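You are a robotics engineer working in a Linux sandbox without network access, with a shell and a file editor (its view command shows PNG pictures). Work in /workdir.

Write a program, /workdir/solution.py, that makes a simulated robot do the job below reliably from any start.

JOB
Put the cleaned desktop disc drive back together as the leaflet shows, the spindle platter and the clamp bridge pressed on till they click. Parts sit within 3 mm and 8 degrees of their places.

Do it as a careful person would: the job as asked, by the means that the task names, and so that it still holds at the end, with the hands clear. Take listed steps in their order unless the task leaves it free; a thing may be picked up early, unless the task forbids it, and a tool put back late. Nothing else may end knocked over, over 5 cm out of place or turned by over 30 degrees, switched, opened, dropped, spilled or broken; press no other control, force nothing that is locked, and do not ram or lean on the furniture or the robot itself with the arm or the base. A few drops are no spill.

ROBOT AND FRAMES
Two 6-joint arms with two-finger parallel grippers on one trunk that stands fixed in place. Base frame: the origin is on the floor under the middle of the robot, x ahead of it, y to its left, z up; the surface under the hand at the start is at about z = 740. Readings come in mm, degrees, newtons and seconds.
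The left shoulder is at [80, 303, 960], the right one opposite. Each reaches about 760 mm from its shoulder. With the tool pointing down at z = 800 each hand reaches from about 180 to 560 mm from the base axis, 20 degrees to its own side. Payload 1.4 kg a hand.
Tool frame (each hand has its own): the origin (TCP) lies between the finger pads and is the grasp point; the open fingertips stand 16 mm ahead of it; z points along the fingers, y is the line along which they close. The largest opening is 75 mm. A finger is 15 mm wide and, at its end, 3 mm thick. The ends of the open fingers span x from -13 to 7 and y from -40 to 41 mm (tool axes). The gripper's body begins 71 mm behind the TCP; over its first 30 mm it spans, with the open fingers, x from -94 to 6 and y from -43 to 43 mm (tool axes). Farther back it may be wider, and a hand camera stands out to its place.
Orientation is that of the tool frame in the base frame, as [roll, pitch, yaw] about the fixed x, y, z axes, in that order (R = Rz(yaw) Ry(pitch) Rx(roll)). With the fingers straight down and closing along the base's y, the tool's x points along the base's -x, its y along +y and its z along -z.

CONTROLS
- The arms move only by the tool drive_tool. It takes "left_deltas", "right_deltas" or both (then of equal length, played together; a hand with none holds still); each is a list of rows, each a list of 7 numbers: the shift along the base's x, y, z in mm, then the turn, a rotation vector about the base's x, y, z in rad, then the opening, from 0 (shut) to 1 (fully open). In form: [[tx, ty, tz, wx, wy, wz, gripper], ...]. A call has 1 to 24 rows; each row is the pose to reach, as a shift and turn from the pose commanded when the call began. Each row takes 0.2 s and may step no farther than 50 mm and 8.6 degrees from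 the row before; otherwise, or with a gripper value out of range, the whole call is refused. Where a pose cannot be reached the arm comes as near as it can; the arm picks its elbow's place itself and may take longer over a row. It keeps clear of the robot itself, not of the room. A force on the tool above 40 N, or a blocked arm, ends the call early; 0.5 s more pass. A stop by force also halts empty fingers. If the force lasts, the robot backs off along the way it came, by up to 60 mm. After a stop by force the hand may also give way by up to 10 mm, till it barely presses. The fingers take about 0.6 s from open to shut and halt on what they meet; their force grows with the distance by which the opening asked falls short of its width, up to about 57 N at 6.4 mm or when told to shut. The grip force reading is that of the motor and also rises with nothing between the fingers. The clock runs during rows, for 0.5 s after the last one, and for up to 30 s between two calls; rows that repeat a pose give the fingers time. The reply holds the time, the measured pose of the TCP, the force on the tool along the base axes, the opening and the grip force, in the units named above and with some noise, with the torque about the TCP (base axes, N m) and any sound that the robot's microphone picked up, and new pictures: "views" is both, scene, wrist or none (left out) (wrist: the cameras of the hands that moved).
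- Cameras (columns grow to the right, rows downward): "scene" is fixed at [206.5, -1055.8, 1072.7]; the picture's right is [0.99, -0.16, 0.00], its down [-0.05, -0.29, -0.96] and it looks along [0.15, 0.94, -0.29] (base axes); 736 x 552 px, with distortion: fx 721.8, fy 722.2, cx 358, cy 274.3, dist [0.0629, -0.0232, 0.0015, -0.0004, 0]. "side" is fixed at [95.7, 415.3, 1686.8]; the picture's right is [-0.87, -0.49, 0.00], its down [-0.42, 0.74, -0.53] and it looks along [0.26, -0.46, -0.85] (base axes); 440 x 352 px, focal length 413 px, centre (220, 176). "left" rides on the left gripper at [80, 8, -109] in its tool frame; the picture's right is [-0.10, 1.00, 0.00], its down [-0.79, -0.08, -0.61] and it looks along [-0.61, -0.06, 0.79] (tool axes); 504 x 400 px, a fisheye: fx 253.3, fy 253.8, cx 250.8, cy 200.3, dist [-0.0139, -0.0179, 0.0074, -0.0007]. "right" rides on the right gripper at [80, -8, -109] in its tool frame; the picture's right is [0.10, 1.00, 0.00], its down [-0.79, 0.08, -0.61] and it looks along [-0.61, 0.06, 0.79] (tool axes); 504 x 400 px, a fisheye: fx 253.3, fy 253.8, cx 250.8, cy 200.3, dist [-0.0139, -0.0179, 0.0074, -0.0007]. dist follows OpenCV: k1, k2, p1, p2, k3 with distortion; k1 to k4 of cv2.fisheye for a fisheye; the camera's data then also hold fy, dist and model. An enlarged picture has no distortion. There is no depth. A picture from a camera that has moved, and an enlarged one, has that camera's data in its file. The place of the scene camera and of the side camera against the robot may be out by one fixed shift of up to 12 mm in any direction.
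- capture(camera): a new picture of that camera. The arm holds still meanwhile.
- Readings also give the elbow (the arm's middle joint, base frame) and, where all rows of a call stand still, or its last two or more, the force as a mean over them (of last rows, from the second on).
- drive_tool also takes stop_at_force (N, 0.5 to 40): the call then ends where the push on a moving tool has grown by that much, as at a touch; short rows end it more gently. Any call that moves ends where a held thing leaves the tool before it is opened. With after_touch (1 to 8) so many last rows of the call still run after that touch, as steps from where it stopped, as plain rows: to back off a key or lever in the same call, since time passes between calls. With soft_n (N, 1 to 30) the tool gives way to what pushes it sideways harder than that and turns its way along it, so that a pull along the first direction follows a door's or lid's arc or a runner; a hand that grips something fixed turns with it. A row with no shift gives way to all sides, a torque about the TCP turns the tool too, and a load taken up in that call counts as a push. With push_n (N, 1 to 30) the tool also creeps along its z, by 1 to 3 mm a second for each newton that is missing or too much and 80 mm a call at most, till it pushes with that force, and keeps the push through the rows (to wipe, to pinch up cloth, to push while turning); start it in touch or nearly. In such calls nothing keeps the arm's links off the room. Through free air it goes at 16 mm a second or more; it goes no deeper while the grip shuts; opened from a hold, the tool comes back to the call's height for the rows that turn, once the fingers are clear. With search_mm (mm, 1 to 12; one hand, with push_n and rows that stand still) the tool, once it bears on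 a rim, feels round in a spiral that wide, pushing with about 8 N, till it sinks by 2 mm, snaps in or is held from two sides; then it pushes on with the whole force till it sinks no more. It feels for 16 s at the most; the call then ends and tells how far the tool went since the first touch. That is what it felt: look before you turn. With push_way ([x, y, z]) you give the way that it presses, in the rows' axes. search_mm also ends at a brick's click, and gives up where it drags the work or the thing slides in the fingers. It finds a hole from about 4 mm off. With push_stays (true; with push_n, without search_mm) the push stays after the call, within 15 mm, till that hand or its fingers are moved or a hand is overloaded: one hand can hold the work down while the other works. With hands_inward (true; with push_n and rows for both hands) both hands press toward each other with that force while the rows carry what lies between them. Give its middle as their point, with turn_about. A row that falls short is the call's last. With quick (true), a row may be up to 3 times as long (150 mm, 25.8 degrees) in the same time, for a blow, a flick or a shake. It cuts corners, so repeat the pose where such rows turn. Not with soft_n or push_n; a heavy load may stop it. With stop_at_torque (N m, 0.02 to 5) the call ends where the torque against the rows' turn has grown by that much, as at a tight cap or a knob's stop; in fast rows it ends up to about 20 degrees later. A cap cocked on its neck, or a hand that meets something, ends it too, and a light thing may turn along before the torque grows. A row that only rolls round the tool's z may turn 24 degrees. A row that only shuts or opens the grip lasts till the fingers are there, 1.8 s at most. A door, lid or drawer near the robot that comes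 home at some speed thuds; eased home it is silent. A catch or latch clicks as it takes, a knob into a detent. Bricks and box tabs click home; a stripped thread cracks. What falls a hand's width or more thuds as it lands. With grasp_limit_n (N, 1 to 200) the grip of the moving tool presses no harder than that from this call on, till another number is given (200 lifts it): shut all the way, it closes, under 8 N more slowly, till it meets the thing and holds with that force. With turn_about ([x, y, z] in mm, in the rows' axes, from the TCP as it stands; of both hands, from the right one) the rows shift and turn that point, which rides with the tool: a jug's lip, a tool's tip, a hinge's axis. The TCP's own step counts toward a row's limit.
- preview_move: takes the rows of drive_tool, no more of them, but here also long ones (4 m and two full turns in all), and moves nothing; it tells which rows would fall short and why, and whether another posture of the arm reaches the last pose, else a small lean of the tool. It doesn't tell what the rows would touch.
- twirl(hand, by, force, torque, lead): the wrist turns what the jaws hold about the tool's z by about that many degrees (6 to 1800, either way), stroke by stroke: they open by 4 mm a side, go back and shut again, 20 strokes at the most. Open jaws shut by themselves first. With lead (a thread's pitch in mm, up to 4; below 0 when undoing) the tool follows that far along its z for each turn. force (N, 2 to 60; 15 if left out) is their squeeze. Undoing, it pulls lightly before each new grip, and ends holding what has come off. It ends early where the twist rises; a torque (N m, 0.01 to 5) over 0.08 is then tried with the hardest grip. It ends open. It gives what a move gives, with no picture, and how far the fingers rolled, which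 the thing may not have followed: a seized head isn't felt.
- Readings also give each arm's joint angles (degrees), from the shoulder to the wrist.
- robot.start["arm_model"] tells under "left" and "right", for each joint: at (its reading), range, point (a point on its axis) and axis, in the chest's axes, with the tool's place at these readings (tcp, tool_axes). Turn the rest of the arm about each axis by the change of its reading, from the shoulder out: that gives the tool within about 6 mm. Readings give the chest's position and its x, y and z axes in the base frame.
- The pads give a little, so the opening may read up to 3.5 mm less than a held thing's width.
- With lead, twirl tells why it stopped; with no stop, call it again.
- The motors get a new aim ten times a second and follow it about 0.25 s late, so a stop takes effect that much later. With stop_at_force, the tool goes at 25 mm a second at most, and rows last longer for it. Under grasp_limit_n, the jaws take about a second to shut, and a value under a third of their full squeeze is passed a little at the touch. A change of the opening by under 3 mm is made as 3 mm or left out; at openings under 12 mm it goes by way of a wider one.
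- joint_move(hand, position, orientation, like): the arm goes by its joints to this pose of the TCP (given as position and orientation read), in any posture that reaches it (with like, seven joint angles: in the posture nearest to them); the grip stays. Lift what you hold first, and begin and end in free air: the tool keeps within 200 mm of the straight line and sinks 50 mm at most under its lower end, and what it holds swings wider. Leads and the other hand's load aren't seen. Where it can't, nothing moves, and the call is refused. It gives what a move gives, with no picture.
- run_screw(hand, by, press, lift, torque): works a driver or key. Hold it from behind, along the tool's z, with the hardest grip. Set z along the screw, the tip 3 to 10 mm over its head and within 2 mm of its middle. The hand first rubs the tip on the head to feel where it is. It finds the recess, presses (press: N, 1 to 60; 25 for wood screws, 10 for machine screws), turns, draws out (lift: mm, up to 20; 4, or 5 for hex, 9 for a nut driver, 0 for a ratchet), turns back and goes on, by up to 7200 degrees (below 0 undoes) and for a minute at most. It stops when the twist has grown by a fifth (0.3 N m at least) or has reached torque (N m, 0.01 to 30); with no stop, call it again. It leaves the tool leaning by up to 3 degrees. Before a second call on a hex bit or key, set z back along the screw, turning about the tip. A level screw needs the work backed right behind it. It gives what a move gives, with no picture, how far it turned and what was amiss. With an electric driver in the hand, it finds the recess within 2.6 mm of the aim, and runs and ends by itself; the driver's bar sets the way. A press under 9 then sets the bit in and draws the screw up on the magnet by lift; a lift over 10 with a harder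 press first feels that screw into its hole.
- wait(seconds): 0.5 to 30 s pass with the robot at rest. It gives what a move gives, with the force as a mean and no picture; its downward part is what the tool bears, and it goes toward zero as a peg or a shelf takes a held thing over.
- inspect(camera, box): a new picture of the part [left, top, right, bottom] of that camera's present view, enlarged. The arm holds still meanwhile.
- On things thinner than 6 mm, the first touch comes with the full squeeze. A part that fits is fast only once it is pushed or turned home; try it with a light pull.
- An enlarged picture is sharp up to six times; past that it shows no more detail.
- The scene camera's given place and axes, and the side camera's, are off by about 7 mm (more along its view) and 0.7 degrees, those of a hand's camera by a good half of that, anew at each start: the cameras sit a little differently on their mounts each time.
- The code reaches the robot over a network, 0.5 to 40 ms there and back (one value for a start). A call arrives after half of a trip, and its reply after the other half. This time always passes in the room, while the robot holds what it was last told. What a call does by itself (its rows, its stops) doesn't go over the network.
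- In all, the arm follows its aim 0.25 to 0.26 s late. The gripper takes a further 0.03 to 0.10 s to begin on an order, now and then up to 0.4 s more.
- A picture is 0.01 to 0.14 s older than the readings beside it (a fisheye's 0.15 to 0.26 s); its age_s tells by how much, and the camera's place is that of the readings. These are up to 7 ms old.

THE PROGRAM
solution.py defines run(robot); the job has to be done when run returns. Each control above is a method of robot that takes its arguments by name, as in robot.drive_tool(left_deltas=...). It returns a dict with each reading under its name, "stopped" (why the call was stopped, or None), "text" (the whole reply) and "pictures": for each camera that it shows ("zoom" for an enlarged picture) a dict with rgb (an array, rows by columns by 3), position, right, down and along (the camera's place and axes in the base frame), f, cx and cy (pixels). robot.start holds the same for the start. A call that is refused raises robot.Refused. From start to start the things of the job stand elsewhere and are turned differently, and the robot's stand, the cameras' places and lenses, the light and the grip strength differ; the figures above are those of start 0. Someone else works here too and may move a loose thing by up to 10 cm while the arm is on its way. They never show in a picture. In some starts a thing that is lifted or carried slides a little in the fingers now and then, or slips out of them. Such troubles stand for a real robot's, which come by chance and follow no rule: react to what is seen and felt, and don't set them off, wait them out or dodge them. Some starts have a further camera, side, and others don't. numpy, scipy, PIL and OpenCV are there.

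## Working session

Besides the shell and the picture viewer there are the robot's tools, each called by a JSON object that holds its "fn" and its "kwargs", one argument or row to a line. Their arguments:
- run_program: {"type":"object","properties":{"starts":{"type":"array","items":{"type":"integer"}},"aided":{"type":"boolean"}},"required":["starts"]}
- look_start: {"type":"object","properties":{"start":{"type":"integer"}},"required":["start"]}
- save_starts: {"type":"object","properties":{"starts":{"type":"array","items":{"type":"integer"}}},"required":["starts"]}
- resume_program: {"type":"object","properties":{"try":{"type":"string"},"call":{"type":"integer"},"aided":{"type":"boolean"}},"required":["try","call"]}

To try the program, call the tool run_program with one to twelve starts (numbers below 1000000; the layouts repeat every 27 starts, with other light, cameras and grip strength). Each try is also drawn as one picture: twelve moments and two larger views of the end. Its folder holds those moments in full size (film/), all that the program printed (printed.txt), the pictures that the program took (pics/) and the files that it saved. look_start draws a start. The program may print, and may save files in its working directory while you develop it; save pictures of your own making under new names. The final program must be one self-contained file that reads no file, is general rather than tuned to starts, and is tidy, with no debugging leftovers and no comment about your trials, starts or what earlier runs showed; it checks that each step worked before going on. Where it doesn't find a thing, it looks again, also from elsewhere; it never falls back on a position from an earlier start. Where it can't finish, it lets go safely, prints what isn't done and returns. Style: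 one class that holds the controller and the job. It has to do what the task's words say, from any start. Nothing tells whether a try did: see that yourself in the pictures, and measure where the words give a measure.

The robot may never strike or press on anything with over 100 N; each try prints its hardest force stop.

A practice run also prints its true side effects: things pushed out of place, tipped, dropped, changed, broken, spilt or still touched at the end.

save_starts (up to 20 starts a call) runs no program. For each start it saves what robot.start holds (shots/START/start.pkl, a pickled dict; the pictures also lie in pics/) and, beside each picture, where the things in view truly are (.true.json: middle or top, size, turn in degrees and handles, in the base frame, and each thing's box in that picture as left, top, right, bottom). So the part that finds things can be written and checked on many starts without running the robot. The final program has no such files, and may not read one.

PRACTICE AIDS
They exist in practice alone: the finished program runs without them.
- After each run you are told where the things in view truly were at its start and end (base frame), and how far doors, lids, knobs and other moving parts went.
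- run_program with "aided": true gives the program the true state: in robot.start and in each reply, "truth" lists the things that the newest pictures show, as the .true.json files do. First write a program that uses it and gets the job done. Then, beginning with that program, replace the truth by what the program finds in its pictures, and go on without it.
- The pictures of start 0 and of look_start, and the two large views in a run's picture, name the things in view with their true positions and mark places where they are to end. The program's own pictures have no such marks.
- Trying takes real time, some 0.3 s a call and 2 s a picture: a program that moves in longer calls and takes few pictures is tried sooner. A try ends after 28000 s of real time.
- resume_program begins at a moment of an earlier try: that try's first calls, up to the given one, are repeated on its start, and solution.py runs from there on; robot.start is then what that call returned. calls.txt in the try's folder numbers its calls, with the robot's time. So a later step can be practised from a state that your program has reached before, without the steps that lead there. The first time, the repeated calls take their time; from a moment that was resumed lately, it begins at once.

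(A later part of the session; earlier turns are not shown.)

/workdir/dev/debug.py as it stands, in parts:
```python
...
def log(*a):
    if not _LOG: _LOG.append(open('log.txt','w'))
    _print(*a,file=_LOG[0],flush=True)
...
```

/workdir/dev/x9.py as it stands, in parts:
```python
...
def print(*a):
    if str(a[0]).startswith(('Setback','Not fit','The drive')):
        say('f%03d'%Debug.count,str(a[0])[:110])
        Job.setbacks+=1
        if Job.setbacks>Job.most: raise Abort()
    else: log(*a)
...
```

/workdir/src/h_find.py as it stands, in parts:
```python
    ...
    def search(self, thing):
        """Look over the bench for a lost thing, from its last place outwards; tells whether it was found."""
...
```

{"fn": "run_program", "kwargs": {
  "starts": [144,145,146,163,167,168,170,171,172,173,180,186]
}}

```text
start 144: the program ran to its end; ended at 755 s after 717 calls; force stops 0; side effects: none; picture: runs/051_start144/film.png
truly, at the start (base frame, mm): drive chassis middle [469.0, 102.0, 762.0], turned -82.0 degrees; controller board middle [645.0, -193.0, 753.0], turned -72.0 degrees; rubber damper middle [629.0, 64.0, 744.0], turned 111.0 degrees; rubber damper middle [633.0, -271.0, 744.0], turned -171.0 degrees; rubber damper middle [637.0, 27.0, 744.0], turned -38.0 degrees; rubber damper middle [331.0, -175.0, 744.0], turned -149.0 degrees; motor deck middle [389.0, -70.0, 748.0], turned 136.0 degrees; laser pickup middle [348.0, -243.0, 745.0], turned -90.0 degrees; large gear middle [561.0, 242.0, 747.0], turned 167.0 degrees; small gear middle [547.0, -252.0, 747.0], turned -157.0 degrees; medium gear middle [528.0, -183.0, 747.0], turned -126.0 degrees; disc loader middle [416.0, 298.0, 756.0], turned -90.0 degrees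; clamp disc middle [311.0, 95.0, 746.0], turned 57.0 degrees; spindle platter middle [438.0, -198.0, 745.0], turned 176.0 degrees; clamp bridge middle [483.0, 479.0, 753.0], turned 27.0 degrees; antistatic pad middle [420.0, 298.0, 747.0], turned -90.0 degrees
truly, at the end (base frame, mm): drive chassis middle [399.0, -18.0, 762.0], turned -120.0 degrees; controller board middle [416.0, -28.0, 748.0], turned -120.0 degrees; rubber damper middle [398.0, 26.0, 748.0], turned 52.0 degrees; rubber damper middle [434.0, -82.0, 748.0], turned -125.0 degrees; rubber damper middle [361.0, -40.0, 748.0], turned 58.0 degrees; rubber damper middle [471.0, -16.0, 748.0], turned -121.0 degrees; motor deck middle [415.0, -28.0, 761.0], turned -120.0 degrees; laser pickup middle [430.0, -36.0, 760.0], turned -120.0 degrees; large gear middle [364.0, 39.0, 751.0], turned 132.0 degrees; small gear middle [350.0, 12.0, 751.0], turned -143.0 degrees; medium gear middle [337.0, -11.0, 751.0], turned -91.0 degrees; disc loader middle [395.0, -15.0, 769.0], turned -120.0 degrees; clamp disc middle [391.0, -13.0, 781.0], turned 57.0 degrees; spindle platter middle [392.0, -14.0, 768.0], turned -160.0 degrees; clamp bridge middle [392.0, -14.0, 781.0], turned -120.0 degrees; antistatic pad middle [420.0, 298.0, 747.0], turned -90.0 degrees
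f187 Setback: the damper has slipped out of the fingers.
f419 The drive is assembled.
moves 19 plunges 15 real 1474 cpu 90

start 145: the program ran to its end; ended at 761 s after 786 calls; force stops 0; side effects: none; picture: runs/051_start145/film.png
truly, at the start (base frame, mm): drive chassis middle [557.0, -45.0, 762.0], turned 1.0 degrees; controller board middle [704.0, -209.0, 753.0], turned -87.0 degrees; rubber damper middle [377.0, -257.0, 744.0], turned -177.0 degrees; rubber damper middle [533.0, -381.0, 744.0], turned 112.0 degrees; rubber damper middle [472.0, -271.0, 744.0], turned -8.0 degrees; rubber damper middle [528.0, -291.0, 744.0], turned -102.0 degrees; motor deck middle [432.0, -353.0, 756.0], turned -76.0 degrees; large gear middle [687.0, 38.0, 747.0], turned -9.0 degrees; small gear middle [488.0, -233.0, 747.0], turned 169.0 degrees; medium gear middle [361.0, -45.0, 747.0], turned 34.0 degrees; disc loader middle [502.0, 185.0, 756.0], turned -83.0 degrees; clamp disc middle [368.0, 162.0, 746.0], turned 71.0 degrees; spindle platter middle [391.0, -183.0, 745.0], turned -135.0 degrees; clamp bridge middle [547.0, 366.0, 753.0], turned 21.0 degrees; antistatic pad middle [593.0, -185.0, 745.0], turned -90.0 degrees; antistatic pad middle [506.0, 186.0, 747.0], turned -83.0 degrees
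truly, at the end (base frame, mm): drive chassis middle [419.0, -45.0, 762.0], turned -80.0 degrees; controller board middle [439.0, -41.0, 748.0], turned -80.0 degrees; rubber damper middle [486.0, -72.0, 748.0], turned -75.0 degrees; rubber damper middle [390.0, -11.0, 748.0], turned 15.0 degrees; rubber damper middle [473.0, 3.0, 748.0], turned 94.0 degrees; rubber damper middle [403.0, -86.0, 748.0], turned 5.0 degrees; motor deck middle [437.0, -42.0, 761.0], turned -80.0 degrees; laser pickup middle [455.0, -39.0, 760.0], turned -80.0 degrees; large gear middle [356.0, -23.0, 751.0], turned -32.0 degrees; small gear middle [361.0, -53.0, 751.0], turned -135.0 degrees; medium gear middle [365.0, -79.0, 751.0], turned 27.0 degrees; disc loader middle [414.0, -46.0, 769.0], turned -80.0 degrees; clamp disc middle [412.0, -47.0, 781.0], turned 87.0 degrees; spindle platter middle [410.0, -46.0, 768.0], turned -118.0 degrees; clamp bridge middle [411.0, -46.0, 781.0], turned -80.0 degrees; antistatic pad middle [548.0, 366.0, 744.0], turned -69.0 degrees
truly, parts that move: flat return box lid flap turns from 90 (shut) to 0 (open) degrees: 0 at the start, 0 to 0 on the way, 0 at the end
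f282 Setback: the red gear is not where it should be.
f500 The drive is assembled.
moves 19 plunges 15 real 1531 cpu 124

start 146: the program ran to its end; ended at 833 s after 749 calls; force stops 1, the hardest at 40 N; side effects: none; picture: runs/051_start146/film.png
truly, at the start (base frame, mm): drive chassis middle [622.0, 77.0, 762.0], turned -100.0 degrees; controller board middle [671.0, -299.0, 753.0], turned -102.0 degrees; rubber damper middle [656.0, -75.0, 744.0], turned -40.0 degrees; rubber damper middle [381.0, -24.0, 744.0], turned -68.0 degrees; rubber damper middle [525.0, -273.0, 745.0], turned 46.0 degrees; rubber damper middle [384.0, -247.0, 744.0], turned 7.0 degrees; motor deck middle [496.0, -221.0, 753.0], turned 53.0 degrees; laser pickup middle [629.0, -379.0, 745.0], turned 70.0 degrees; large gear middle [534.0, -73.0, 747.0], turned 67.0 degrees; small gear middle [432.0, -346.0, 747.0], turned 156.0 degrees; medium gear middle [470.0, -43.0, 747.0], turned 124.0 degrees; disc loader middle [578.0, 265.0, 756.0], turned -98.0 degrees; clamp disc middle [478.0, 117.0, 746.0], turned -72.0 degrees; spindle platter middle [422.0, 15.0, 745.0], turned 101.0 degrees; clamp bridge middle [580.0, 399.0, 753.0], turned -13.0 degrees; flat return box left lid wing middle [460.0, -697.0, 741.0], turned to 0.0 degrees (shut 90.0, open 0.0)
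truly, at the end (base frame, mm): drive chassis middle [485.0, -438.0, 762.0], turned 100.0 degrees; controller board middle [465.0, -442.0, 748.0], turned 100.0 degrees; rubber damper middle [513.0, -472.0, 748.0], turned -2.0 degrees; rubber damper middle [417.0, -411.0, 748.0], turned -88.0 degrees; rubber damper middle [430.0, -487.0, 748.0], turned 58.0 degrees; motor deck middle [466.0, -442.0, 761.0], turned 100.0 degrees; laser pickup middle [447.0, -446.0, 760.0], turned 99.0 degrees; large gear middle [548.0, -460.0, 751.0], turned 22.0 degrees; small gear middle [542.0, -431.0, 751.0], turned 25.0 degrees; medium gear middle [538.0, -405.0, 751.0], turned 93.0 degrees; disc loader middle [489.0, -438.0, 769.0], turned 100.0 degrees; clamp disc middle [492.0, -438.0, 781.0], turned -128.0 degrees; spindle platter middle [493.0, -438.0, 768.0], turned 53.0 degrees; clamp bridge middle [493.0, -437.0, 781.0], turned -80.0 degrees; antistatic pad middle [579.0, 399.0, 744.0], turned -103.0 degrees; antistatic pad middle [582.0, 265.0, 747.0], turned -98.0 degrees
truly, parts that move: flat return box left lid wing turns from 90 (shut) to 0 (open) degrees: 0 at the start, 0 to 0 on the way, 0 at the end; flat return box lid flap turns from 90 (shut) to 0 (open) degrees: 0 at the start, 0 to 0 on the way, 0 at the end
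f443 The drive is assembled.
moves 22 plunges 14 real 1494 cpu 93

start 163: the program ran to its end; ended at 820 s after 803 calls; force stops 0; side effects: none; picture: runs/051_start163/film.png
truly, at the start (base frame, mm): drive chassis middle [585.0, -37.0, 762.0], turned 173.0 degrees; controller board middle [475.0, -360.0, 753.0], turned -107.0 degrees; rubber damper middle [465.0, -58.0, 744.0], turned 169.0 degrees; rubber damper middle [450.0, -288.0, 744.0], turned -173.0 degrees; rubber damper middle [495.0, -465.0, 745.0], turned 114.0 degrees; rubber damper middle [611.0, -176.0, 744.0], turned -84.0 degrees; motor deck middle [514.0, -496.0, 754.0], turned 107.0 degrees; laser pickup middle [425.0, -188.0, 745.0], turned 105.0 degrees; large gear middle [392.0, -4.0, 747.0], turned -38.0 degrees; small gear middle [387.0, -481.0, 747.0], turned -54.0 degrees; medium gear middle [348.0, -207.0, 747.0], turned 116.0 degrees; disc loader middle [552.0, 180.0, 756.0], turned -89.0 degrees; clamp disc middle [429.0, 163.0, 746.0], turned 166.0 degrees; spindle platter middle [744.0, -285.0, 745.0], turned 61.0 degrees; clamp bridge middle [451.0, 320.0, 753.0], turned -18.0 degrees; antistatic pad middle [451.0, 320.0, 744.0], turned -108.0 degrees
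truly, at the end (base frame, mm): drive chassis middle [395.0, -45.0, 762.0], turned 179.0 degrees; controller board middle [395.0, -65.0, 748.0], turned 179.0 degrees; motor deck middle [395.0, -65.0, 761.0], turned 179.0 degrees; laser pickup middle [394.0, -84.0, 760.0], turned 179.0 degrees; small gear middle [399.0, 13.0, 751.0], turned -32.0 degrees; medium gear middle [372.0, 13.0, 751.0], turned 105.0 degrees; disc loader middle [396.0, -42.0, 769.0], turned 179.0 degrees; clamp disc middle [396.0, -38.0, 781.0], turned 105.0 degrees; spindle platter middle [395.0, -38.0, 768.0], turned 97.0 degrees; clamp bridge middle [396.0, -37.0, 781.0], turned -1.0 degrees; antistatic pad middle [452.0, 321.0, 744.0], turned -108.0 degrees; antistatic pad middle [475.0, -360.0, 744.0], turned -107.0 degrees; antistatic pad middle [556.0, 180.0, 747.0], turned -89.0 degrees; antistatic pad middle [593.0, -235.0, 745.0], turned -90.0 degrees; flat return box lid flap middle [518.0, -707.0, 741.0], turned to 0.0 degrees (shut 90.0, open 0.0)
truly, parts that move: flat return box lid flap turns from 90 (shut) to 0 (open) degrees: 0 at the start, 0 to 0 on the way, 0 at the end
f478 The drive is assembled.
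moves 19 plunges 14 real 1586 cpu 126

start 167: the program ran to its end; ended at 734 s after 683 calls; force stops 0; side effects: none; picture: runs/051_start167/film.png
truly, at the start (base frame, mm): drive chassis middle [486.0, 135.0, 762.0], turned 94.0 degrees; controller board middle [498.0, -215.0, 753.0], turned -90.0 degrees; rubber damper middle [428.0, -235.0, 744.0], turned 154.0 degrees; rubber damper middle [391.0, 14.0, 744.0], turned -122.0 degrees; rubber damper middle [243.0, 182.0, 744.0], turned -2.0 degrees; rubber damper middle [299.0, 97.0, 744.0], turned 73.0 degrees; motor deck middle [503.0, -107.0, 758.0], turned -24.0 degrees; laser pickup middle [496.0, -349.0, 745.0], turned 13.0 degrees; large gear middle [391.0, -335.0, 747.0], turned -100.0 degrees; small gear middle [246.0, -79.0, 747.0], turned -91.0 degrees; medium gear middle [333.0, -211.0, 747.0], turned 144.0 degrees; disc loader middle [421.0, 304.0, 756.0], turned -96.0 degrees; clamp disc middle [337.0, -10.0, 746.0], turned 15.0 degrees; spindle platter middle [277.0, -26.0, 745.0], turned 143.0 degrees; clamp bridge middle [403.0, 475.0, 753.0], turned -24.0 degrees; antistatic pad middle [425.0, 304.0, 747.0], turned -96.0 degrees
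truly, at the end (base frame, mm): drive chassis middle [414.0, 22.0, 762.0], turned -61.0 degrees; controller board middle [431.0, 32.0, 748.0], turned -60.0 degrees; rubber damper middle [376.0, 44.0, 748.0], turned 111.0 degrees; rubber damper middle [449.0, 86.0, 748.0], turned -174.0 degrees; rubber damper middle [413.0, -22.0, 748.0], turned 17.0 degrees; rubber damper middle [486.0, 19.0, 748.0], turned 54.0 degrees; motor deck middle [430.0, 31.0, 761.0], turned -61.0 degrees; laser pickup middle [446.0, 40.0, 760.0], turned -61.0 degrees; large gear middle [348.0, 21.0, 751.0], turned -51.0 degrees; small gear middle [362.0, -5.0, 751.0], turned -126.0 degrees; medium gear middle [375.0, -28.0, 751.0], turned 168.0 degrees; disc loader middle [410.0, 20.0, 769.0], turned -61.0 degrees; clamp disc middle [407.0, 19.0, 781.0], turned 3.0 degrees; spindle platter middle [406.0, 18.0, 768.0], turned 70.0 degrees; clamp bridge middle [407.0, 18.0, 781.0], turned -61.0 degrees; antistatic pad middle [404.0, 475.0, 744.0], turned -114.0 degrees
truly, parts that move: flat return box lid flap turns from 90 (shut) to 0 (open) degrees: 0 at the start, 0 to 0 on the way, 0 at the end
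f141 Setback: the damper is not where it should be.
f164 Setback: the damper was not gripped well.
f394 The drive is assembled.
moves 20 plunges 14 real 1408 cpu 99

start 168: the program ran to its end; ended at 918 s after 808 calls; force stops 0; side effects: none; picture: runs/051_start168/film.png
truly, at the start (base frame, mm): drive chassis middle [482.0, -40.0, 762.0], turned -97.0 degrees; controller board middle [553.0, -331.0, 753.0], turned -88.0 degrees; rubber damper middle [653.0, -182.0, 744.0], turned 145.0 degrees; rubber damper middle [686.0, -234.0, 744.0], turned 166.0 degrees; rubber damper middle [412.0, -215.0, 744.0], turned -22.0 degrees; rubber damper middle [769.0, -236.0, 744.0], turned 58.0 degrees; motor deck middle [468.0, -479.0, 748.0], turned -162.0 degrees; laser pickup middle [335.0, -180.0, 745.0], turned 90.0 degrees; large gear middle [672.0, -8.0, 747.0], turned -4.0 degrees; small gear middle [502.0, -184.0, 747.0], turned 26.0 degrees; medium gear middle [379.0, -319.0, 747.0], turned 93.0 degrees; disc loader middle [571.0, 147.0, 756.0], turned -72.0 degrees; clamp disc middle [343.0, -51.0, 746.0], turned 124.0 degrees; spindle platter middle [687.0, -417.0, 745.0], turned -99.0 degrees; clamp bridge middle [664.0, 284.0, 753.0], turned -3.0 degrees; antistatic pad middle [553.0, -331.0, 744.0], turned -88.0 degrees
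truly, at the end (base frame, mm): drive chassis middle [436.0, 9.0, 762.0], turned -141.0 degrees; controller board middle [448.0, -8.0, 748.0], turned -140.0 degrees; rubber damper middle [451.0, 50.0, 748.0], turned -172.0 degrees; rubber damper middle [504.0, -15.0, 748.0], turned -1.0 degrees; motor deck middle [448.0, -6.0, 761.0], turned -141.0 degrees; laser pickup middle [460.0, -20.0, 760.0], turned -141.0 degrees; large gear middle [424.0, 74.0, 751.0], turned -10.0 degrees; small gear middle [400.0, 55.0, 751.0], turned 67.0 degrees; medium gear middle [381.0, 39.0, 751.0], turned 144.0 degrees; disc loader middle [433.0, 12.0, 769.0], turned -141.0 degrees; clamp disc middle [431.0, 15.0, 781.0], turned 115.0 degrees; spindle platter middle [431.0, 15.0, 768.0], turned -144.0 degrees; clamp bridge middle [431.0, 15.0, 781.0], turned -141.0 degrees; antistatic pad middle [553.0, -331.0, 744.0], turned -88.0 degrees; antistatic pad middle [589.0, -236.0, 745.0], turned -89.0 degrees; antistatic pad middle [575.0, 149.0, 747.0], turned -72.0 degrees
f118 Setback: the bridge has slid in the fingers.
f484 The drive is assembled.
moves 25 plunges 14 real 1610 cpu 104

start 170: the program ran to its end; ended at 699 s after 732 calls; force stops 0; side effects: none; picture: runs/051_start170/film.png
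truly, at the start (base frame, mm): drive chassis middle [298.0, 176.0, 762.0], turned 1.0 degrees; controller board middle [469.0, -81.0, 753.0], turned -62.0 degrees; rubber damper middle [422.0, -6.0, 744.0], turned -173.0 degrees; rubber damper middle [406.0, 152.0, 744.0], turned -103.0 degrees; rubber damper middle [471.0, -171.0, 744.0], turned 173.0 degrees; rubber damper middle [603.0, -74.0, 744.0], turned 129.0 degrees; motor deck middle [322.0, -251.0, 756.0], turned 84.0 degrees; large gear middle [299.0, -73.0, 747.0], turned -39.0 degrees; small gear middle [593.0, 62.0, 747.0], turned 100.0 degrees; medium gear middle [547.0, 198.0, 747.0], turned -129.0 degrees; disc loader middle [351.0, 389.0, 756.0], turned -76.0 degrees; clamp disc middle [382.0, 605.0, 746.0], turned 127.0 degrees; spindle platter middle [504.0, 100.0, 745.0], turned 140.0 degrees; clamp bridge middle [418.0, 542.0, 753.0], turned -2.0 degrees; antistatic pad middle [354.0, 390.0, 747.0], turned -76.0 degrees; flat return box lid flap middle [418.0, -457.0, 741.0], turned to 0.0 degrees (shut 90.0, open 0.0)
truly, at the end (base frame, mm): drive chassis middle [308.0, 109.0, 762.0], turned 20.0 degrees; controller board middle [301.0, 128.0, 748.0], turned 20.0 degrees; rubber damper middle [323.0, 180.0, 748.0], turned 170.0 degrees; rubber damper middle [251.0, 154.0, 748.0], turned -94.0 degrees; rubber damper middle [280.0, 75.0, 748.0], turned -162.0 degrees; rubber damper middle [351.0, 101.0, 748.0], turned 135.0 degrees; motor deck middle [301.0, 126.0, 761.0], turned 20.0 degrees; laser pickup middle [295.0, 142.0, 760.0], turned 21.0 degrees; large gear middle [298.0, 44.0, 751.0], turned -33.0 degrees; small gear middle [327.0, 53.0, 751.0], turned 48.0 degrees; medium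 gear middle [351.0, 63.0, 751.0], turned -180.0 degrees; disc loader middle [310.0, 105.0, 769.0], turned 20.0 degrees; clamp disc middle [311.0, 102.0, 781.0], turned 27.0 degrees; spindle platter middle [311.0, 101.0, 768.0], turned -164.0 degrees; clamp bridge middle [311.0, 101.0, 781.0], turned 20.0 degrees; antistatic pad middle [354.0, 390.0, 747.0], turned -76.0 degrees
truly, parts that move: flat return box lid flap turns from 90 (shut) to 0 (open) degrees: 0 at the start, 0 to 0 on the way, 0 at the end; flat return box left lid wing turns from 90 (shut) to 0 (open) degrees: 0 at the start, 0 to 0 on the way, 0 at the end
f465 The drive is assembled.
moves 15 plunges 14 real 1479 cpu 111

start 171: the program ran to its end; ended at 819 s after 751 calls; force stops 0; side effects: none; picture: runs/051_start171/film.png
truly, at the start (base frame, mm): drive chassis middle [469.0, 102.0, 762.0], turned -82.0 degrees; controller board middle [645.0, -193.0, 753.0], turned -72.0 degrees; rubber damper middle [629.0, 65.0, 744.0], turned 111.0 degrees; rubber damper middle [633.0, -271.0, 744.0], turned -171.0 degrees; rubber damper middle [637.0, 28.0, 744.0], turned -38.0 degrees; rubber damper middle [332.0, -175.0, 744.0], turned -149.0 degrees; motor deck middle [389.0, -70.0, 748.0], turned 136.0 degrees; laser pickup middle [348.0, -243.0, 745.0], turned -90.0 degrees; large gear middle [561.0, 242.0, 747.0], turned 167.0 degrees; small gear middle [547.0, -251.0, 747.0], turned -157.0 degrees; medium gear middle [528.0, -183.0, 747.0], turned -126.0 degrees; disc loader middle [416.0, 298.0, 756.0], turned -90.0 degrees; clamp disc middle [311.0, 95.0, 746.0], turned 57.0 degrees; spindle platter middle [438.0, -198.0, 745.0], turned 176.0 degrees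; clamp bridge middle [483.0, 479.0, 753.0], turned 27.0 degrees; antistatic pad middle [420.0, 298.0, 747.0], turned -90.0 degrees
truly, at the end (base frame, mm): drive chassis middle [392.0, -2.0, 762.0], turned 160.0 degrees; controller board middle [385.0, -20.0, 748.0], turned 160.0 degrees; rubber damper middle [436.0, 6.0, 748.0], turned 106.0 degrees; motor deck middle [385.0, -20.0, 761.0], turned 160.0 degrees; laser pickup middle [379.0, -37.0, 760.0], turned 159.0 degrees; large gear middle [442.0, 41.0, 751.0], turned 130.0 degrees; small gear middle [413.0, 52.0, 751.0], turned -93.0 degrees; medium gear middle [389.0, 61.0, 751.0], turned -76.0 degrees; disc loader middle [394.0, 2.0, 769.0], turned 160.0 degrees; clamp disc middle [394.0, 6.0, 781.0], turned -23.0 degrees; spindle platter middle [395.0, 5.0, 768.0], turned -132.0 degrees; clamp bridge middle [395.0, 6.0, 781.0], turned -20.0 degrees; antistatic pad middle [420.0, 298.0, 747.0], turned -90.0 degrees; antistatic pad middle [483.0, 479.0, 744.0], turned -63.0 degrees; flat return box lid flap middle [468.0, -557.0, 741.0], turned to 0.0 degrees (shut 90.0, open 0.0); flat return box left lid wing middle [361.0, -647.0, 741.0], turned to 0.0 degrees (shut 90.0, open 0.0)
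truly, parts that move: flat return box lid flap turns from 90 (shut) to 0 (open) degrees: 0 at the start, 0 to 0 on the way, 0 at the end; flat return box left lid wing turns from 90 (shut) to 0 (open) degrees: 0 at the start, 0 to 0 on the way, 0 at the end
f187 Setback: the damper was not gripped well.
f191 Setback: the damper has slipped out of the fingers.
f259 Setback: the white gear is not where it should be.
f293 Setback: the deck has slipped out of the fingers.
f441 The drive is assembled.
moves 22 plunges 15 real 1555 cpu 100

start 172: the program ran to its end; ended at 964 s after 918 calls; force stops 0; side effects: none; picture: runs/051_start172/film.png
truly, at the start (base frame, mm): drive chassis middle [557.0, -45.0, 762.0], turned 1.0 degrees; controller board middle [704.0, -209.0, 753.0], turned -87.0 degrees; rubber damper middle [377.0, -257.0, 744.0], turned -177.0 degrees; rubber damper middle [533.0, -381.0, 744.0], turned 112.0 degrees; rubber damper middle [472.0, -271.0, 744.0], turned -8.0 degrees; rubber damper middle [528.0, -291.0, 744.0], turned -102.0 degrees; motor deck middle [432.0, -353.0, 756.0], turned -76.0 degrees; laser pickup middle [444.0, -329.0, 745.0], turned 144.0 degrees; large gear middle [687.0, 38.0, 747.0], turned -9.0 degrees; small gear middle [488.0, -233.0, 747.0], turned 169.0 degrees; medium gear middle [361.0, -45.0, 747.0], turned 34.0 degrees; disc loader middle [502.0, 185.0, 756.0], turned -83.0 degrees; clamp disc middle [368.0, 162.0, 746.0], turned 71.0 degrees; spindle platter middle [391.0, -183.0, 745.0], turned -135.0 degrees; clamp bridge middle [547.0, 366.0, 753.0], turned 21.0 degrees; antistatic pad middle [547.0, 366.0, 744.0], turned -69.0 degrees
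truly, at the end (base frame, mm): drive chassis middle [413.0, -45.0, 769.0], turned -80.0 degrees; controller board middle [433.0, -43.0, 755.0], turned -80.0 degrees; rubber damper middle [468.0, 1.0, 752.0], turned -172.0 degrees; rubber damper middle [385.0, -13.0, 752.0], turned 130.0 degrees; rubber damper middle [481.0, -73.0, 759.0], turned 106.0 degrees; rubber damper middle [398.0, -88.0, 759.0], turned 9.0 degrees; motor deck middle [432.0, -42.0, 768.0], turned -80.0 degrees; laser pickup middle [444.0, -329.0, 745.0], turned 144.0 degrees; large gear middle [351.0, -25.0, 755.0], turned -81.0 degrees; small gear middle [356.0, -54.0, 758.0], turned -139.0 degrees; medium gear middle [361.0, -80.0, 761.0], turned 27.0 degrees; disc loader middle [492.0, 233.0, 756.0], turned -68.0 degrees; clamp disc middle [368.0, 162.0, 746.0], turned 71.0 degrees; spindle platter middle [419.0, -93.0, 745.0], turned -146.0 degrees; clamp bridge middle [506.0, 415.0, 744.0], turned 20.0 degrees; antistatic pad middle [548.0, 366.0, 744.0], turned -69.0 degrees
truly, parts that move: flat return box lid flap turns from 90 (shut) to 0 (open) degrees: 0 at the start, 0 to 0 on the way, 0 at the end
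f211 Setback: the damper has slid in the fingers.
f408 Setback: the platter is not where it should be.
f414 Setback: the loader has slipped out of the fingers.
f420 Setback: there is no way to go on with the platter.
f495 Setback: there is no way to go on with the platter.
f495 Not fitted: platter, pickup, loader, bridge, clamp.
moves 18 plunges 12 real 1804 cpu 166

start 173: the program ran to its end; ended at 850 s after 769 calls; force stops 0; side effects: none; picture: runs/051_start173/film.png
truly, at the start (base frame, mm): drive chassis middle [622.0, 77.0, 762.0], turned -100.0 degrees; controller board middle [671.0, -299.0, 753.0], turned -102.0 degrees; rubber damper middle [656.0, -75.0, 744.0], turned -40.0 degrees; rubber damper middle [381.0, -24.0, 744.0], turned -68.0 degrees; rubber damper middle [525.0, -273.0, 745.0], turned 46.0 degrees; rubber damper middle [384.0, -247.0, 744.0], turned 7.0 degrees; motor deck middle [496.0, -221.0, 753.0], turned 53.0 degrees; laser pickup middle [629.0, -379.0, 745.0], turned 70.0 degrees; large gear middle [534.0, -73.0, 747.0], turned 67.0 degrees; small gear middle [432.0, -346.0, 747.0], turned 156.0 degrees; medium gear middle [470.0, -43.0, 747.0], turned 124.0 degrees; disc loader middle [578.0, 265.0, 756.0], turned -98.0 degrees; clamp disc middle [478.0, 117.0, 746.0], turned -72.0 degrees; spindle platter middle [422.0, 15.0, 745.0], turned 101.0 degrees; clamp bridge middle [580.0, 399.0, 753.0], turned -13.0 degrees; antistatic pad middle [582.0, 265.0, 747.0], turned -98.0 degrees
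truly, at the end (base frame, mm): drive chassis middle [469.0, -439.0, 762.0], turned 120.0 degrees; controller board middle [451.0, -448.0, 748.0], turned 120.0 degrees; rubber damper middle [396.0, -437.0, 748.0], turned -53.0 degrees; rubber damper middle [434.0, -503.0, 748.0], turned 79.0 degrees; motor deck middle [452.0, -449.0, 761.0], turned 120.0 degrees; laser pickup middle [435.0, -458.0, 760.0], turned 120.0 degrees; large gear middle [535.0, -437.0, 751.0], turned 30.0 degrees; small gear middle [519.0, -411.0, 751.0], turned 87.0 degrees; medium gear middle [507.0, -388.0, 751.0], turned 111.0 degrees; disc loader middle [471.0, -437.0, 769.0], turned 120.0 degrees; clamp disc middle [475.0, -435.0, 781.0], turned -108.0 degrees; spindle platter middle [475.0, -435.0, 768.0], turned 117.0 degrees; clamp bridge middle [475.0, -435.0, 781.0], turned 120.0 degrees; antistatic pad middle [580.0, 400.0, 744.0], turned -103.0 degrees; antistatic pad middle [582.0, 265.0, 747.0], turned -98.0 degrees; flat return box left lid wing middle [460.0, -697.0, 741.0], turned to 0.0 degrees (shut 90.0, open 0.0)
truly, parts that move: flat return box lid flap turns from 90 (shut) to 0 (open) degrees: 0 at the start, 0 to 0 on the way, 0 at the end; flat return box left lid wing turns from 90 (shut) to 0 (open) degrees: 0 at the start, 0 to 0 on the way, 0 at the end
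f084 Setback: the board is not where it should be.
f424 The drive is assembled.
moves 23 plunges 15 real 1583 cpu 91

start 180: the program ran to its end; ended at 758 s after 703 calls; force stops 0; side effects: none; picture: runs/051_start180/film.png
truly, at the start (base frame, mm): drive chassis middle [560.0, -84.0, 762.0], turned -111.0 degrees; controller board middle [697.0, -388.0, 753.0], turned -54.0 degrees; rubber damper middle [424.0, -233.0, 744.0], turned -110.0 degrees; rubber damper middle [359.0, -148.0, 744.0], turned -102.0 degrees; rubber damper middle [448.0, -459.0, 744.0], turned -149.0 degrees; rubber damper middle [543.0, -353.0, 744.0], turned -75.0 degrees; motor deck middle [426.0, -351.0, 748.0], turned 84.0 degrees; laser pickup middle [369.0, -535.0, 745.0], turned 120.0 degrees; large gear middle [355.0, -82.0, 747.0], turned 127.0 degrees; small gear middle [407.0, -455.0, 747.0], turned 49.0 degrees; medium gear middle [499.0, -227.0, 747.0], turned -41.0 degrees; disc loader middle [497.0, 116.0, 756.0], turned -87.0 degrees; clamp disc middle [416.0, -112.0, 746.0], turned 83.0 degrees; spindle platter middle [526.0, -547.0, 745.0], turned -97.0 degrees; clamp bridge middle [519.0, 264.0, 753.0], turned 36.0 degrees; antistatic pad middle [519.0, 264.0, 744.0], turned -54.0 degrees
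truly, at the end (base frame, mm): drive chassis middle [485.0, -92.0, 762.0], turned -140.0 degrees; controller board middle [497.0, -108.0, 748.0], turned -140.0 degrees; rubber damper middle [495.0, -165.0, 748.0], turned -29.0 degrees; rubber damper middle [499.0, -51.0, 748.0], turned -100.0 degrees; rubber damper middle [442.0, -99.0, 748.0], turned -115.0 degrees; rubber damper middle [553.0, -116.0, 748.0], turned -37.0 degrees; motor deck middle [496.0, -107.0, 761.0], turned -140.0 degrees; laser pickup middle [508.0, -122.0, 760.0], turned -140.0 degrees; large gear middle [472.0, -27.0, 751.0], turned 131.0 degrees; small gear middle [449.0, -46.0, 751.0], turned 76.0 degrees; medium gear middle [429.0, -63.0, 751.0], turned -15.0 degrees; disc loader middle [482.0, -90.0, 769.0], turned -140.0 degrees; clamp disc middle [479.0, -87.0, 781.0], turned 16.0 degrees; spindle platter middle [479.0, -86.0, 768.0], turned -46.0 degrees; clamp bridge middle [479.0, -86.0, 781.0], turned -140.0 degrees; antistatic pad middle [519.0, 264.0, 744.0], turned -54.0 degrees
truly, parts that move: flat return box lid flap turns from 90 (shut) to 0 (open) degrees: 0 at the start, 0 to 0 on the way, 0 at the end
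f421 The drive is assembled.
moves 19 plunges 15 real 1445 cpu 97

start 186: the program ran to its end; ended at 708 s after 688 calls; force stops 0; side effects: none; picture: runs/051_start186/film.png
truly, at the start (base frame, mm): drive chassis middle [353.0, 172.0, 762.0], turned 96.0 degrees; controller board middle [595.0, -201.0, 753.0], turned -87.0 degrees; rubber damper middle [293.0, -225.0, 744.0], turned -85.0 degrees; rubber damper middle [504.0, 120.0, 744.0], turned 68.0 degrees; rubber damper middle [530.0, 86.0, 744.0], turned -107.0 degrees; rubber damper middle [290.0, -80.0, 744.0], turned -42.0 degrees; motor deck middle [543.0, -52.0, 758.0], turned 6.0 degrees; laser pickup middle [486.0, -241.0, 745.0], turned -67.0 degrees; large gear middle [369.0, -122.0, 747.0], turned 159.0 degrees; small gear middle [436.0, -221.0, 747.0], turned 96.0 degrees; medium gear middle [659.0, -149.0, 747.0], turned 101.0 degrees; disc loader middle [536.0, 360.0, 756.0], turned -101.0 degrees; clamp disc middle [522.0, 179.0, 746.0], turned -168.0 degrees; spindle platter middle [410.0, 21.0, 745.0], turned 131.0 degrees; clamp bridge middle [580.0, 517.0, 753.0], turned -8.0 degrees; flat return box left lid wing middle [361.0, -597.0, 741.0], turned to 0.0 degrees (shut 90.0, open 0.0)
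truly, at the end (base frame, mm): drive chassis middle [395.0, 27.0, 762.0], turned -20.0 degrees; rubber damper middle [380.0, 98.0, 748.0], turned -61.0 degrees; motor deck middle [402.0, 45.0, 761.0], turned -20.0 degrees; laser pickup middle [407.0, 61.0, 760.0], turned -20.0 degrees; large gear middle [345.0, -17.0, 751.0], turned 175.0 degrees; small gear middle [373.0, -28.0, 751.0], turned 80.0 degrees; medium gear middle [398.0, -36.0, 751.0], turned 130.0 degrees; disc loader middle [394.0, 23.0, 769.0], turned -20.0 degrees; clamp disc middle [393.0, 18.0, 781.0], turned 149.0 degrees; spindle platter middle [393.0, 19.0, 768.0], turned 137.0 degrees; clamp bridge middle [392.0, 19.0, 781.0], turned -20.0 degrees; flat return box lid flap middle [468.0, -507.0, 741.0], turned to 0.0 degrees (shut 90.0, open 0.0); flat return box left lid wing middle [361.0, -597.0, 741.0], turned to 0.0 degrees (shut 90.0, open 0.0); antistatic pad middle [540.0, 359.0, 747.0], turned -101.0 degrees; flat return box lid middle [468.0, -601.0, 741.0], turned to 0.0 degrees (shut 90.0, open 0.0); flat return box left back ear middle [350.0, -699.0, 741.0], turned to 0.0 degrees (shut 90.0, open 0.0)
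truly, parts that move: flat return box left lid wing turns from 90 (shut) to 0 (open) degrees: 0 at the start, 0 to 0 on the way, 0 at the end; flat return box lid flap turns from 90 (shut) to 0 (open) degrees: 0 at the start, 0 to 0 on the way, 0 at the end; flat return box lid turns from 90 (shut) to 0 (open) degrees: 0 at the start, 0 to 0 on the way, 0 at the end; flat return box left back ear turns from 90 (shut) to 0 (open) degrees: 0 at the start, 0 to 0 on the way, 0 at the end
f275 Setback: the pickup is not where it should be.
f313 Setback: the loader has slipped out of the fingers.
f407 The drive is assembled.
moves 19 plunges 14 real 1398 cpu 91
```

```bash
cd /workdir; grep -n -E "^==|Setback|^lost|platter spot" runs/051_start172/log.txt | cut -c1-110 | head -48;  grep -A12 "^== chassis" runs/051_start172/log.txt | cut -c1-110 | head -16; grep -n -B5 -A3 "   ! [^N]" runs/051_start146/log.txt | cut -c1-130 | head -20
```

```text
13:   f013 l platter spot NEW m=0.99 n=67 at [ 405.3 -183.5  736.1]
54:   f054 r platter spot s=1.5 m=0.99 n=176 at [ 392.  -182.7  738.1]
71:   f071 r platter spot s=0.6 m=0.99 n=46 at [ 393.4 -180.8  738.4]
82:   f082 r platter spot s=1.2 m=0.98 n=111 at [ 394.  -181.3  738.3]
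93:   f093 l platter spot s=1.0 m=0.98 n=98 at [ 393.9 -183.9  738.3]
105:   f105 l platter spot s=0.7 m=1.00 n=46 at [ 393.4 -184.   738.4]
131:   f131 r platter spot s=1.6 m=0.99 n=186 at [ 394.1 -182.5  737.5]
156:   f156 r platter spot s=0.9 m=1.00 n=79 at [ 393.7 -181.1  739. ]
162:lost ['pickup'] off []
163:== yellow gear R0 w13 >(344,-176,0) [2.5] t=118 real 441 call 197
172:== chassis R10 w14 >(416,-44,-80) [0.3] t=150 real 484 call 215
181:== board R46 w26 >(488,-154,-80) [5.0] t=184 real 531 call 234
190:== board R0 w26 SEAT [0.1] t=205 real 562 call 251
214:== damper R10 w13 SEAT [1.7] t=236 real 624 call 286
240:f211 Setback: the damper has slid in the fingers.
241:== damper R10 w13 >(470,-154,0) [3.2] t=264 real 671 call 303
250:== damper R20 w13 SEAT [1.7] t=278 real 692 call 311
280:== damper R0 w13 SEAT [1.1] t=312 real 767 call 348
310:== damper R0 w13 SEAT [0.6] t=345 real 830 call 384
355:== damper R0 w13 SEAT [0.2] t=400 real 944 call 441
385:== yellow gear R0 w13 SEAT [0.0] t=434 real 1005 call 476
414:== red gear R0 w13 SEAT [0.0] t=469 real 1074 call 510
443:== white gear L50 w13 >(452,66,0) [3.9] t=500 real 1132 call 543
457:== white gear L0 w13 SEAT [0.1] t=531 real 1170 call 561
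516:== deck R0 w26 SEAT [1.6] t=593 real 1308 call 631
545:== platter R0 w28 SEAT [0.0] t=632 real 1369 call 667
548:f408 Setback: the platter is not where it should be.
549:   f409 r platter spot NEW m=0.38 n=32 at [ 394.5 -118.4  751. ]
550:   f410 r platter spot NEW m=0.29 n=70 at [ 359.6 -140.6  783.4]
551:   f411 r platter spot NEW m=0.17 n=87 at [ 355.5 -120.3  783. ]
552:== loader L0 w55 >(398,374,0) [2.9] t=731 real 1486 call 720
559:f414 Setback: the loader has slipped out of the fingers.
561:== bridge L10 w40 >(506,418,20) [2.3] t=782 real 1543 call 752
570:f420 Setback: there is no way to go on with the platter.
646:lost ['platter'] off []
647:f495 Setback: there is no way to go on with the platter.
== chassis R10 w14 >(416,-44,-80) [0.3] t=150 real 484 call 215
   f167 r chassis m=0.94 n=702 s=1.3 [-1.9 -0.4 -2.1] [ 0.1  0.6 -0.4]
   f168 r chassis m=0.94 n=719 s=0.4 [ 0.1  0.1 -0.2] [ 0.   0.1 -0. ]
  shut w 14.8 F 51.1
   f169 r chassis m=0.94 n=689 s=0.7 [-0.9  0.4 -0.4] [-0.   0.3  0.1]
  picked w 14.8 F 51.4 [-0.1  0.8  1.2] [0.  0.1 0.1]
   f170 r chassis m=0.94 n=688 s=0.6 [-0.   0.1 -0. ] [0.  0.1 0.1]
  bear 4 [3.2, 4.8, 2.5] [ 0.8 -0.8  0.4]
   f171 r chassis m=0.94 n=718 s=9.0 [-2.  -0.8  8.3] [-0.2 -4.7  0.3]
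== board R46 w26 >(488,-154,-80) [5.0] t=184 real 531 call 234
   f172 r board m=0.96 n=401 s=1.7 [ 0.1  0.5 -3.4] [-0.   0.4  0.3]
   f173 r board m=0.91 n=386 s=2.3 [1.3 0.8 1.6] [ 0.2  0.1 -0.2]
  shut w 24.7 F 50.6
196-  bear 1 [0.3, 0.1, 0.9] [-1.2 -0.8 -0.7]
197-   f151 r damper m=0.98 n=184 s=1.1 [ 0.1 -0.1 -0.7] [ 0.2 -0.3 -0. ]
198-== damper R0 w13 SEAT [0.4] t=259 real 574 call 260
199-   f152 r damper m=0.97 n=168 s=0.5 [-0.7  0.4 -0.1] [-0.1  0.1  0. ]
200-   f153 r damper m=0.94 n=182 s=0.5 [ 0.  -0.3 -0.1] [-0.1  0.  -0. ]
201:   ! stopped in row 3 (right hand): the force on the tool passed its limit at 40 N (the readings are from after the stop); the
202-  shut w 7.8 F 28.3
203-  shut w 10.0 F 8.6
204-   f154 r damper m=0.81 n=157 s=2.4 [-1.8 -1.6  0. ] [0.  0.2 0.4]
```

```bash
cd /workdir && export OMP_NUM_THREADS=1 OPENBLAS_NUM_THREADS=1 && python3 - <<'EOF'
import re,glob
rows=[]
for f in glob.glob('runs/0{49,50,51}_start*/log.txt'.replace('{49,50,51}','[45][901]')):
    if not re.search('runs/0(49|50|51)',f): continue
    L=open(f).read().split('\n== ')
    for b in L[1:]:
        if '>(' in b.split('\n')[0] and '\n  bear' in b:
            l=b.split('\n  bear')[1].split('\n')[1]
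            m=re.search(r'. (\D*) m=(\S+) n=\d+ s=(\S+) \[(.*?)\] \[(.*?)\]',l)
            if m: rows.append((float(m[3]),m[1],m[2],m[4],m[5],f[5:17]))
rows.sort(); print(len(rows))
for r in rows[-12:]: print(*r)
EOF
grep -n touched src/*.py dev/x*.py | cut -c1-150
```

```text
135
2.0 l deck 0.98 -0.3 -0.4  3.1  0.1  0.7 -0.1 051_start146
2.0 l deck 0.98 -0.9  0.2  2.9  0.2  0.7 -0.2 051_start173
2.0 r damper 0.78 -0.8 -1.9  1.7 -1.1 -0.   0.5 049_start124
2.1 l bridge 0.88 -0.   0.8  1.8  0.9  0.8 -0.1 050_start135
2.3 r bridge 0.81  4.4 -0.   2.3 -0.2 -0.4  0.  050_start141
2.4 r damper 0.99 -0.8  6.5  0.7 -0.5  0.4 -0.3 050_start141
2.5 l damper 0.39 -1.1  3.9 -1.1 -1.1 -0.   0.1 049_start124
3.1 l loader 0.88 -0.1 -0.2 -1.8 -1.8 -0.1 -0.1 051_start146
3.1 r board 0.97  1.  -0.   3.3 -0.1 -1.5  0.1 049_start131
3.5 l loader 0.93 -0.4 -0.2 -2.2 -1.9 -0.5  0.1 051_start173
3.7 l loader 0.94  0.2  0.  -3.9 -2.1 -0.2 -0.1 049_start125
9.0 r chassis 0.94 -2.  -0.8  8.3 -0.2 -4.7  0.3 051_start172
src/f_core.py:68:                       lost=True, match=0, touched=False)
src/j_handle.py:31:        holder, taken_at, thing.touched = thing.holder, self.where(arm), True
src/k_job.py:20:        covers = [other for other in self.present() if other.kind.rest and not other.touched]
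dev/x9.py:20:        for t in self.things: t.body=t.kind.body; t.__dict__.setdefault('touched',False)
```

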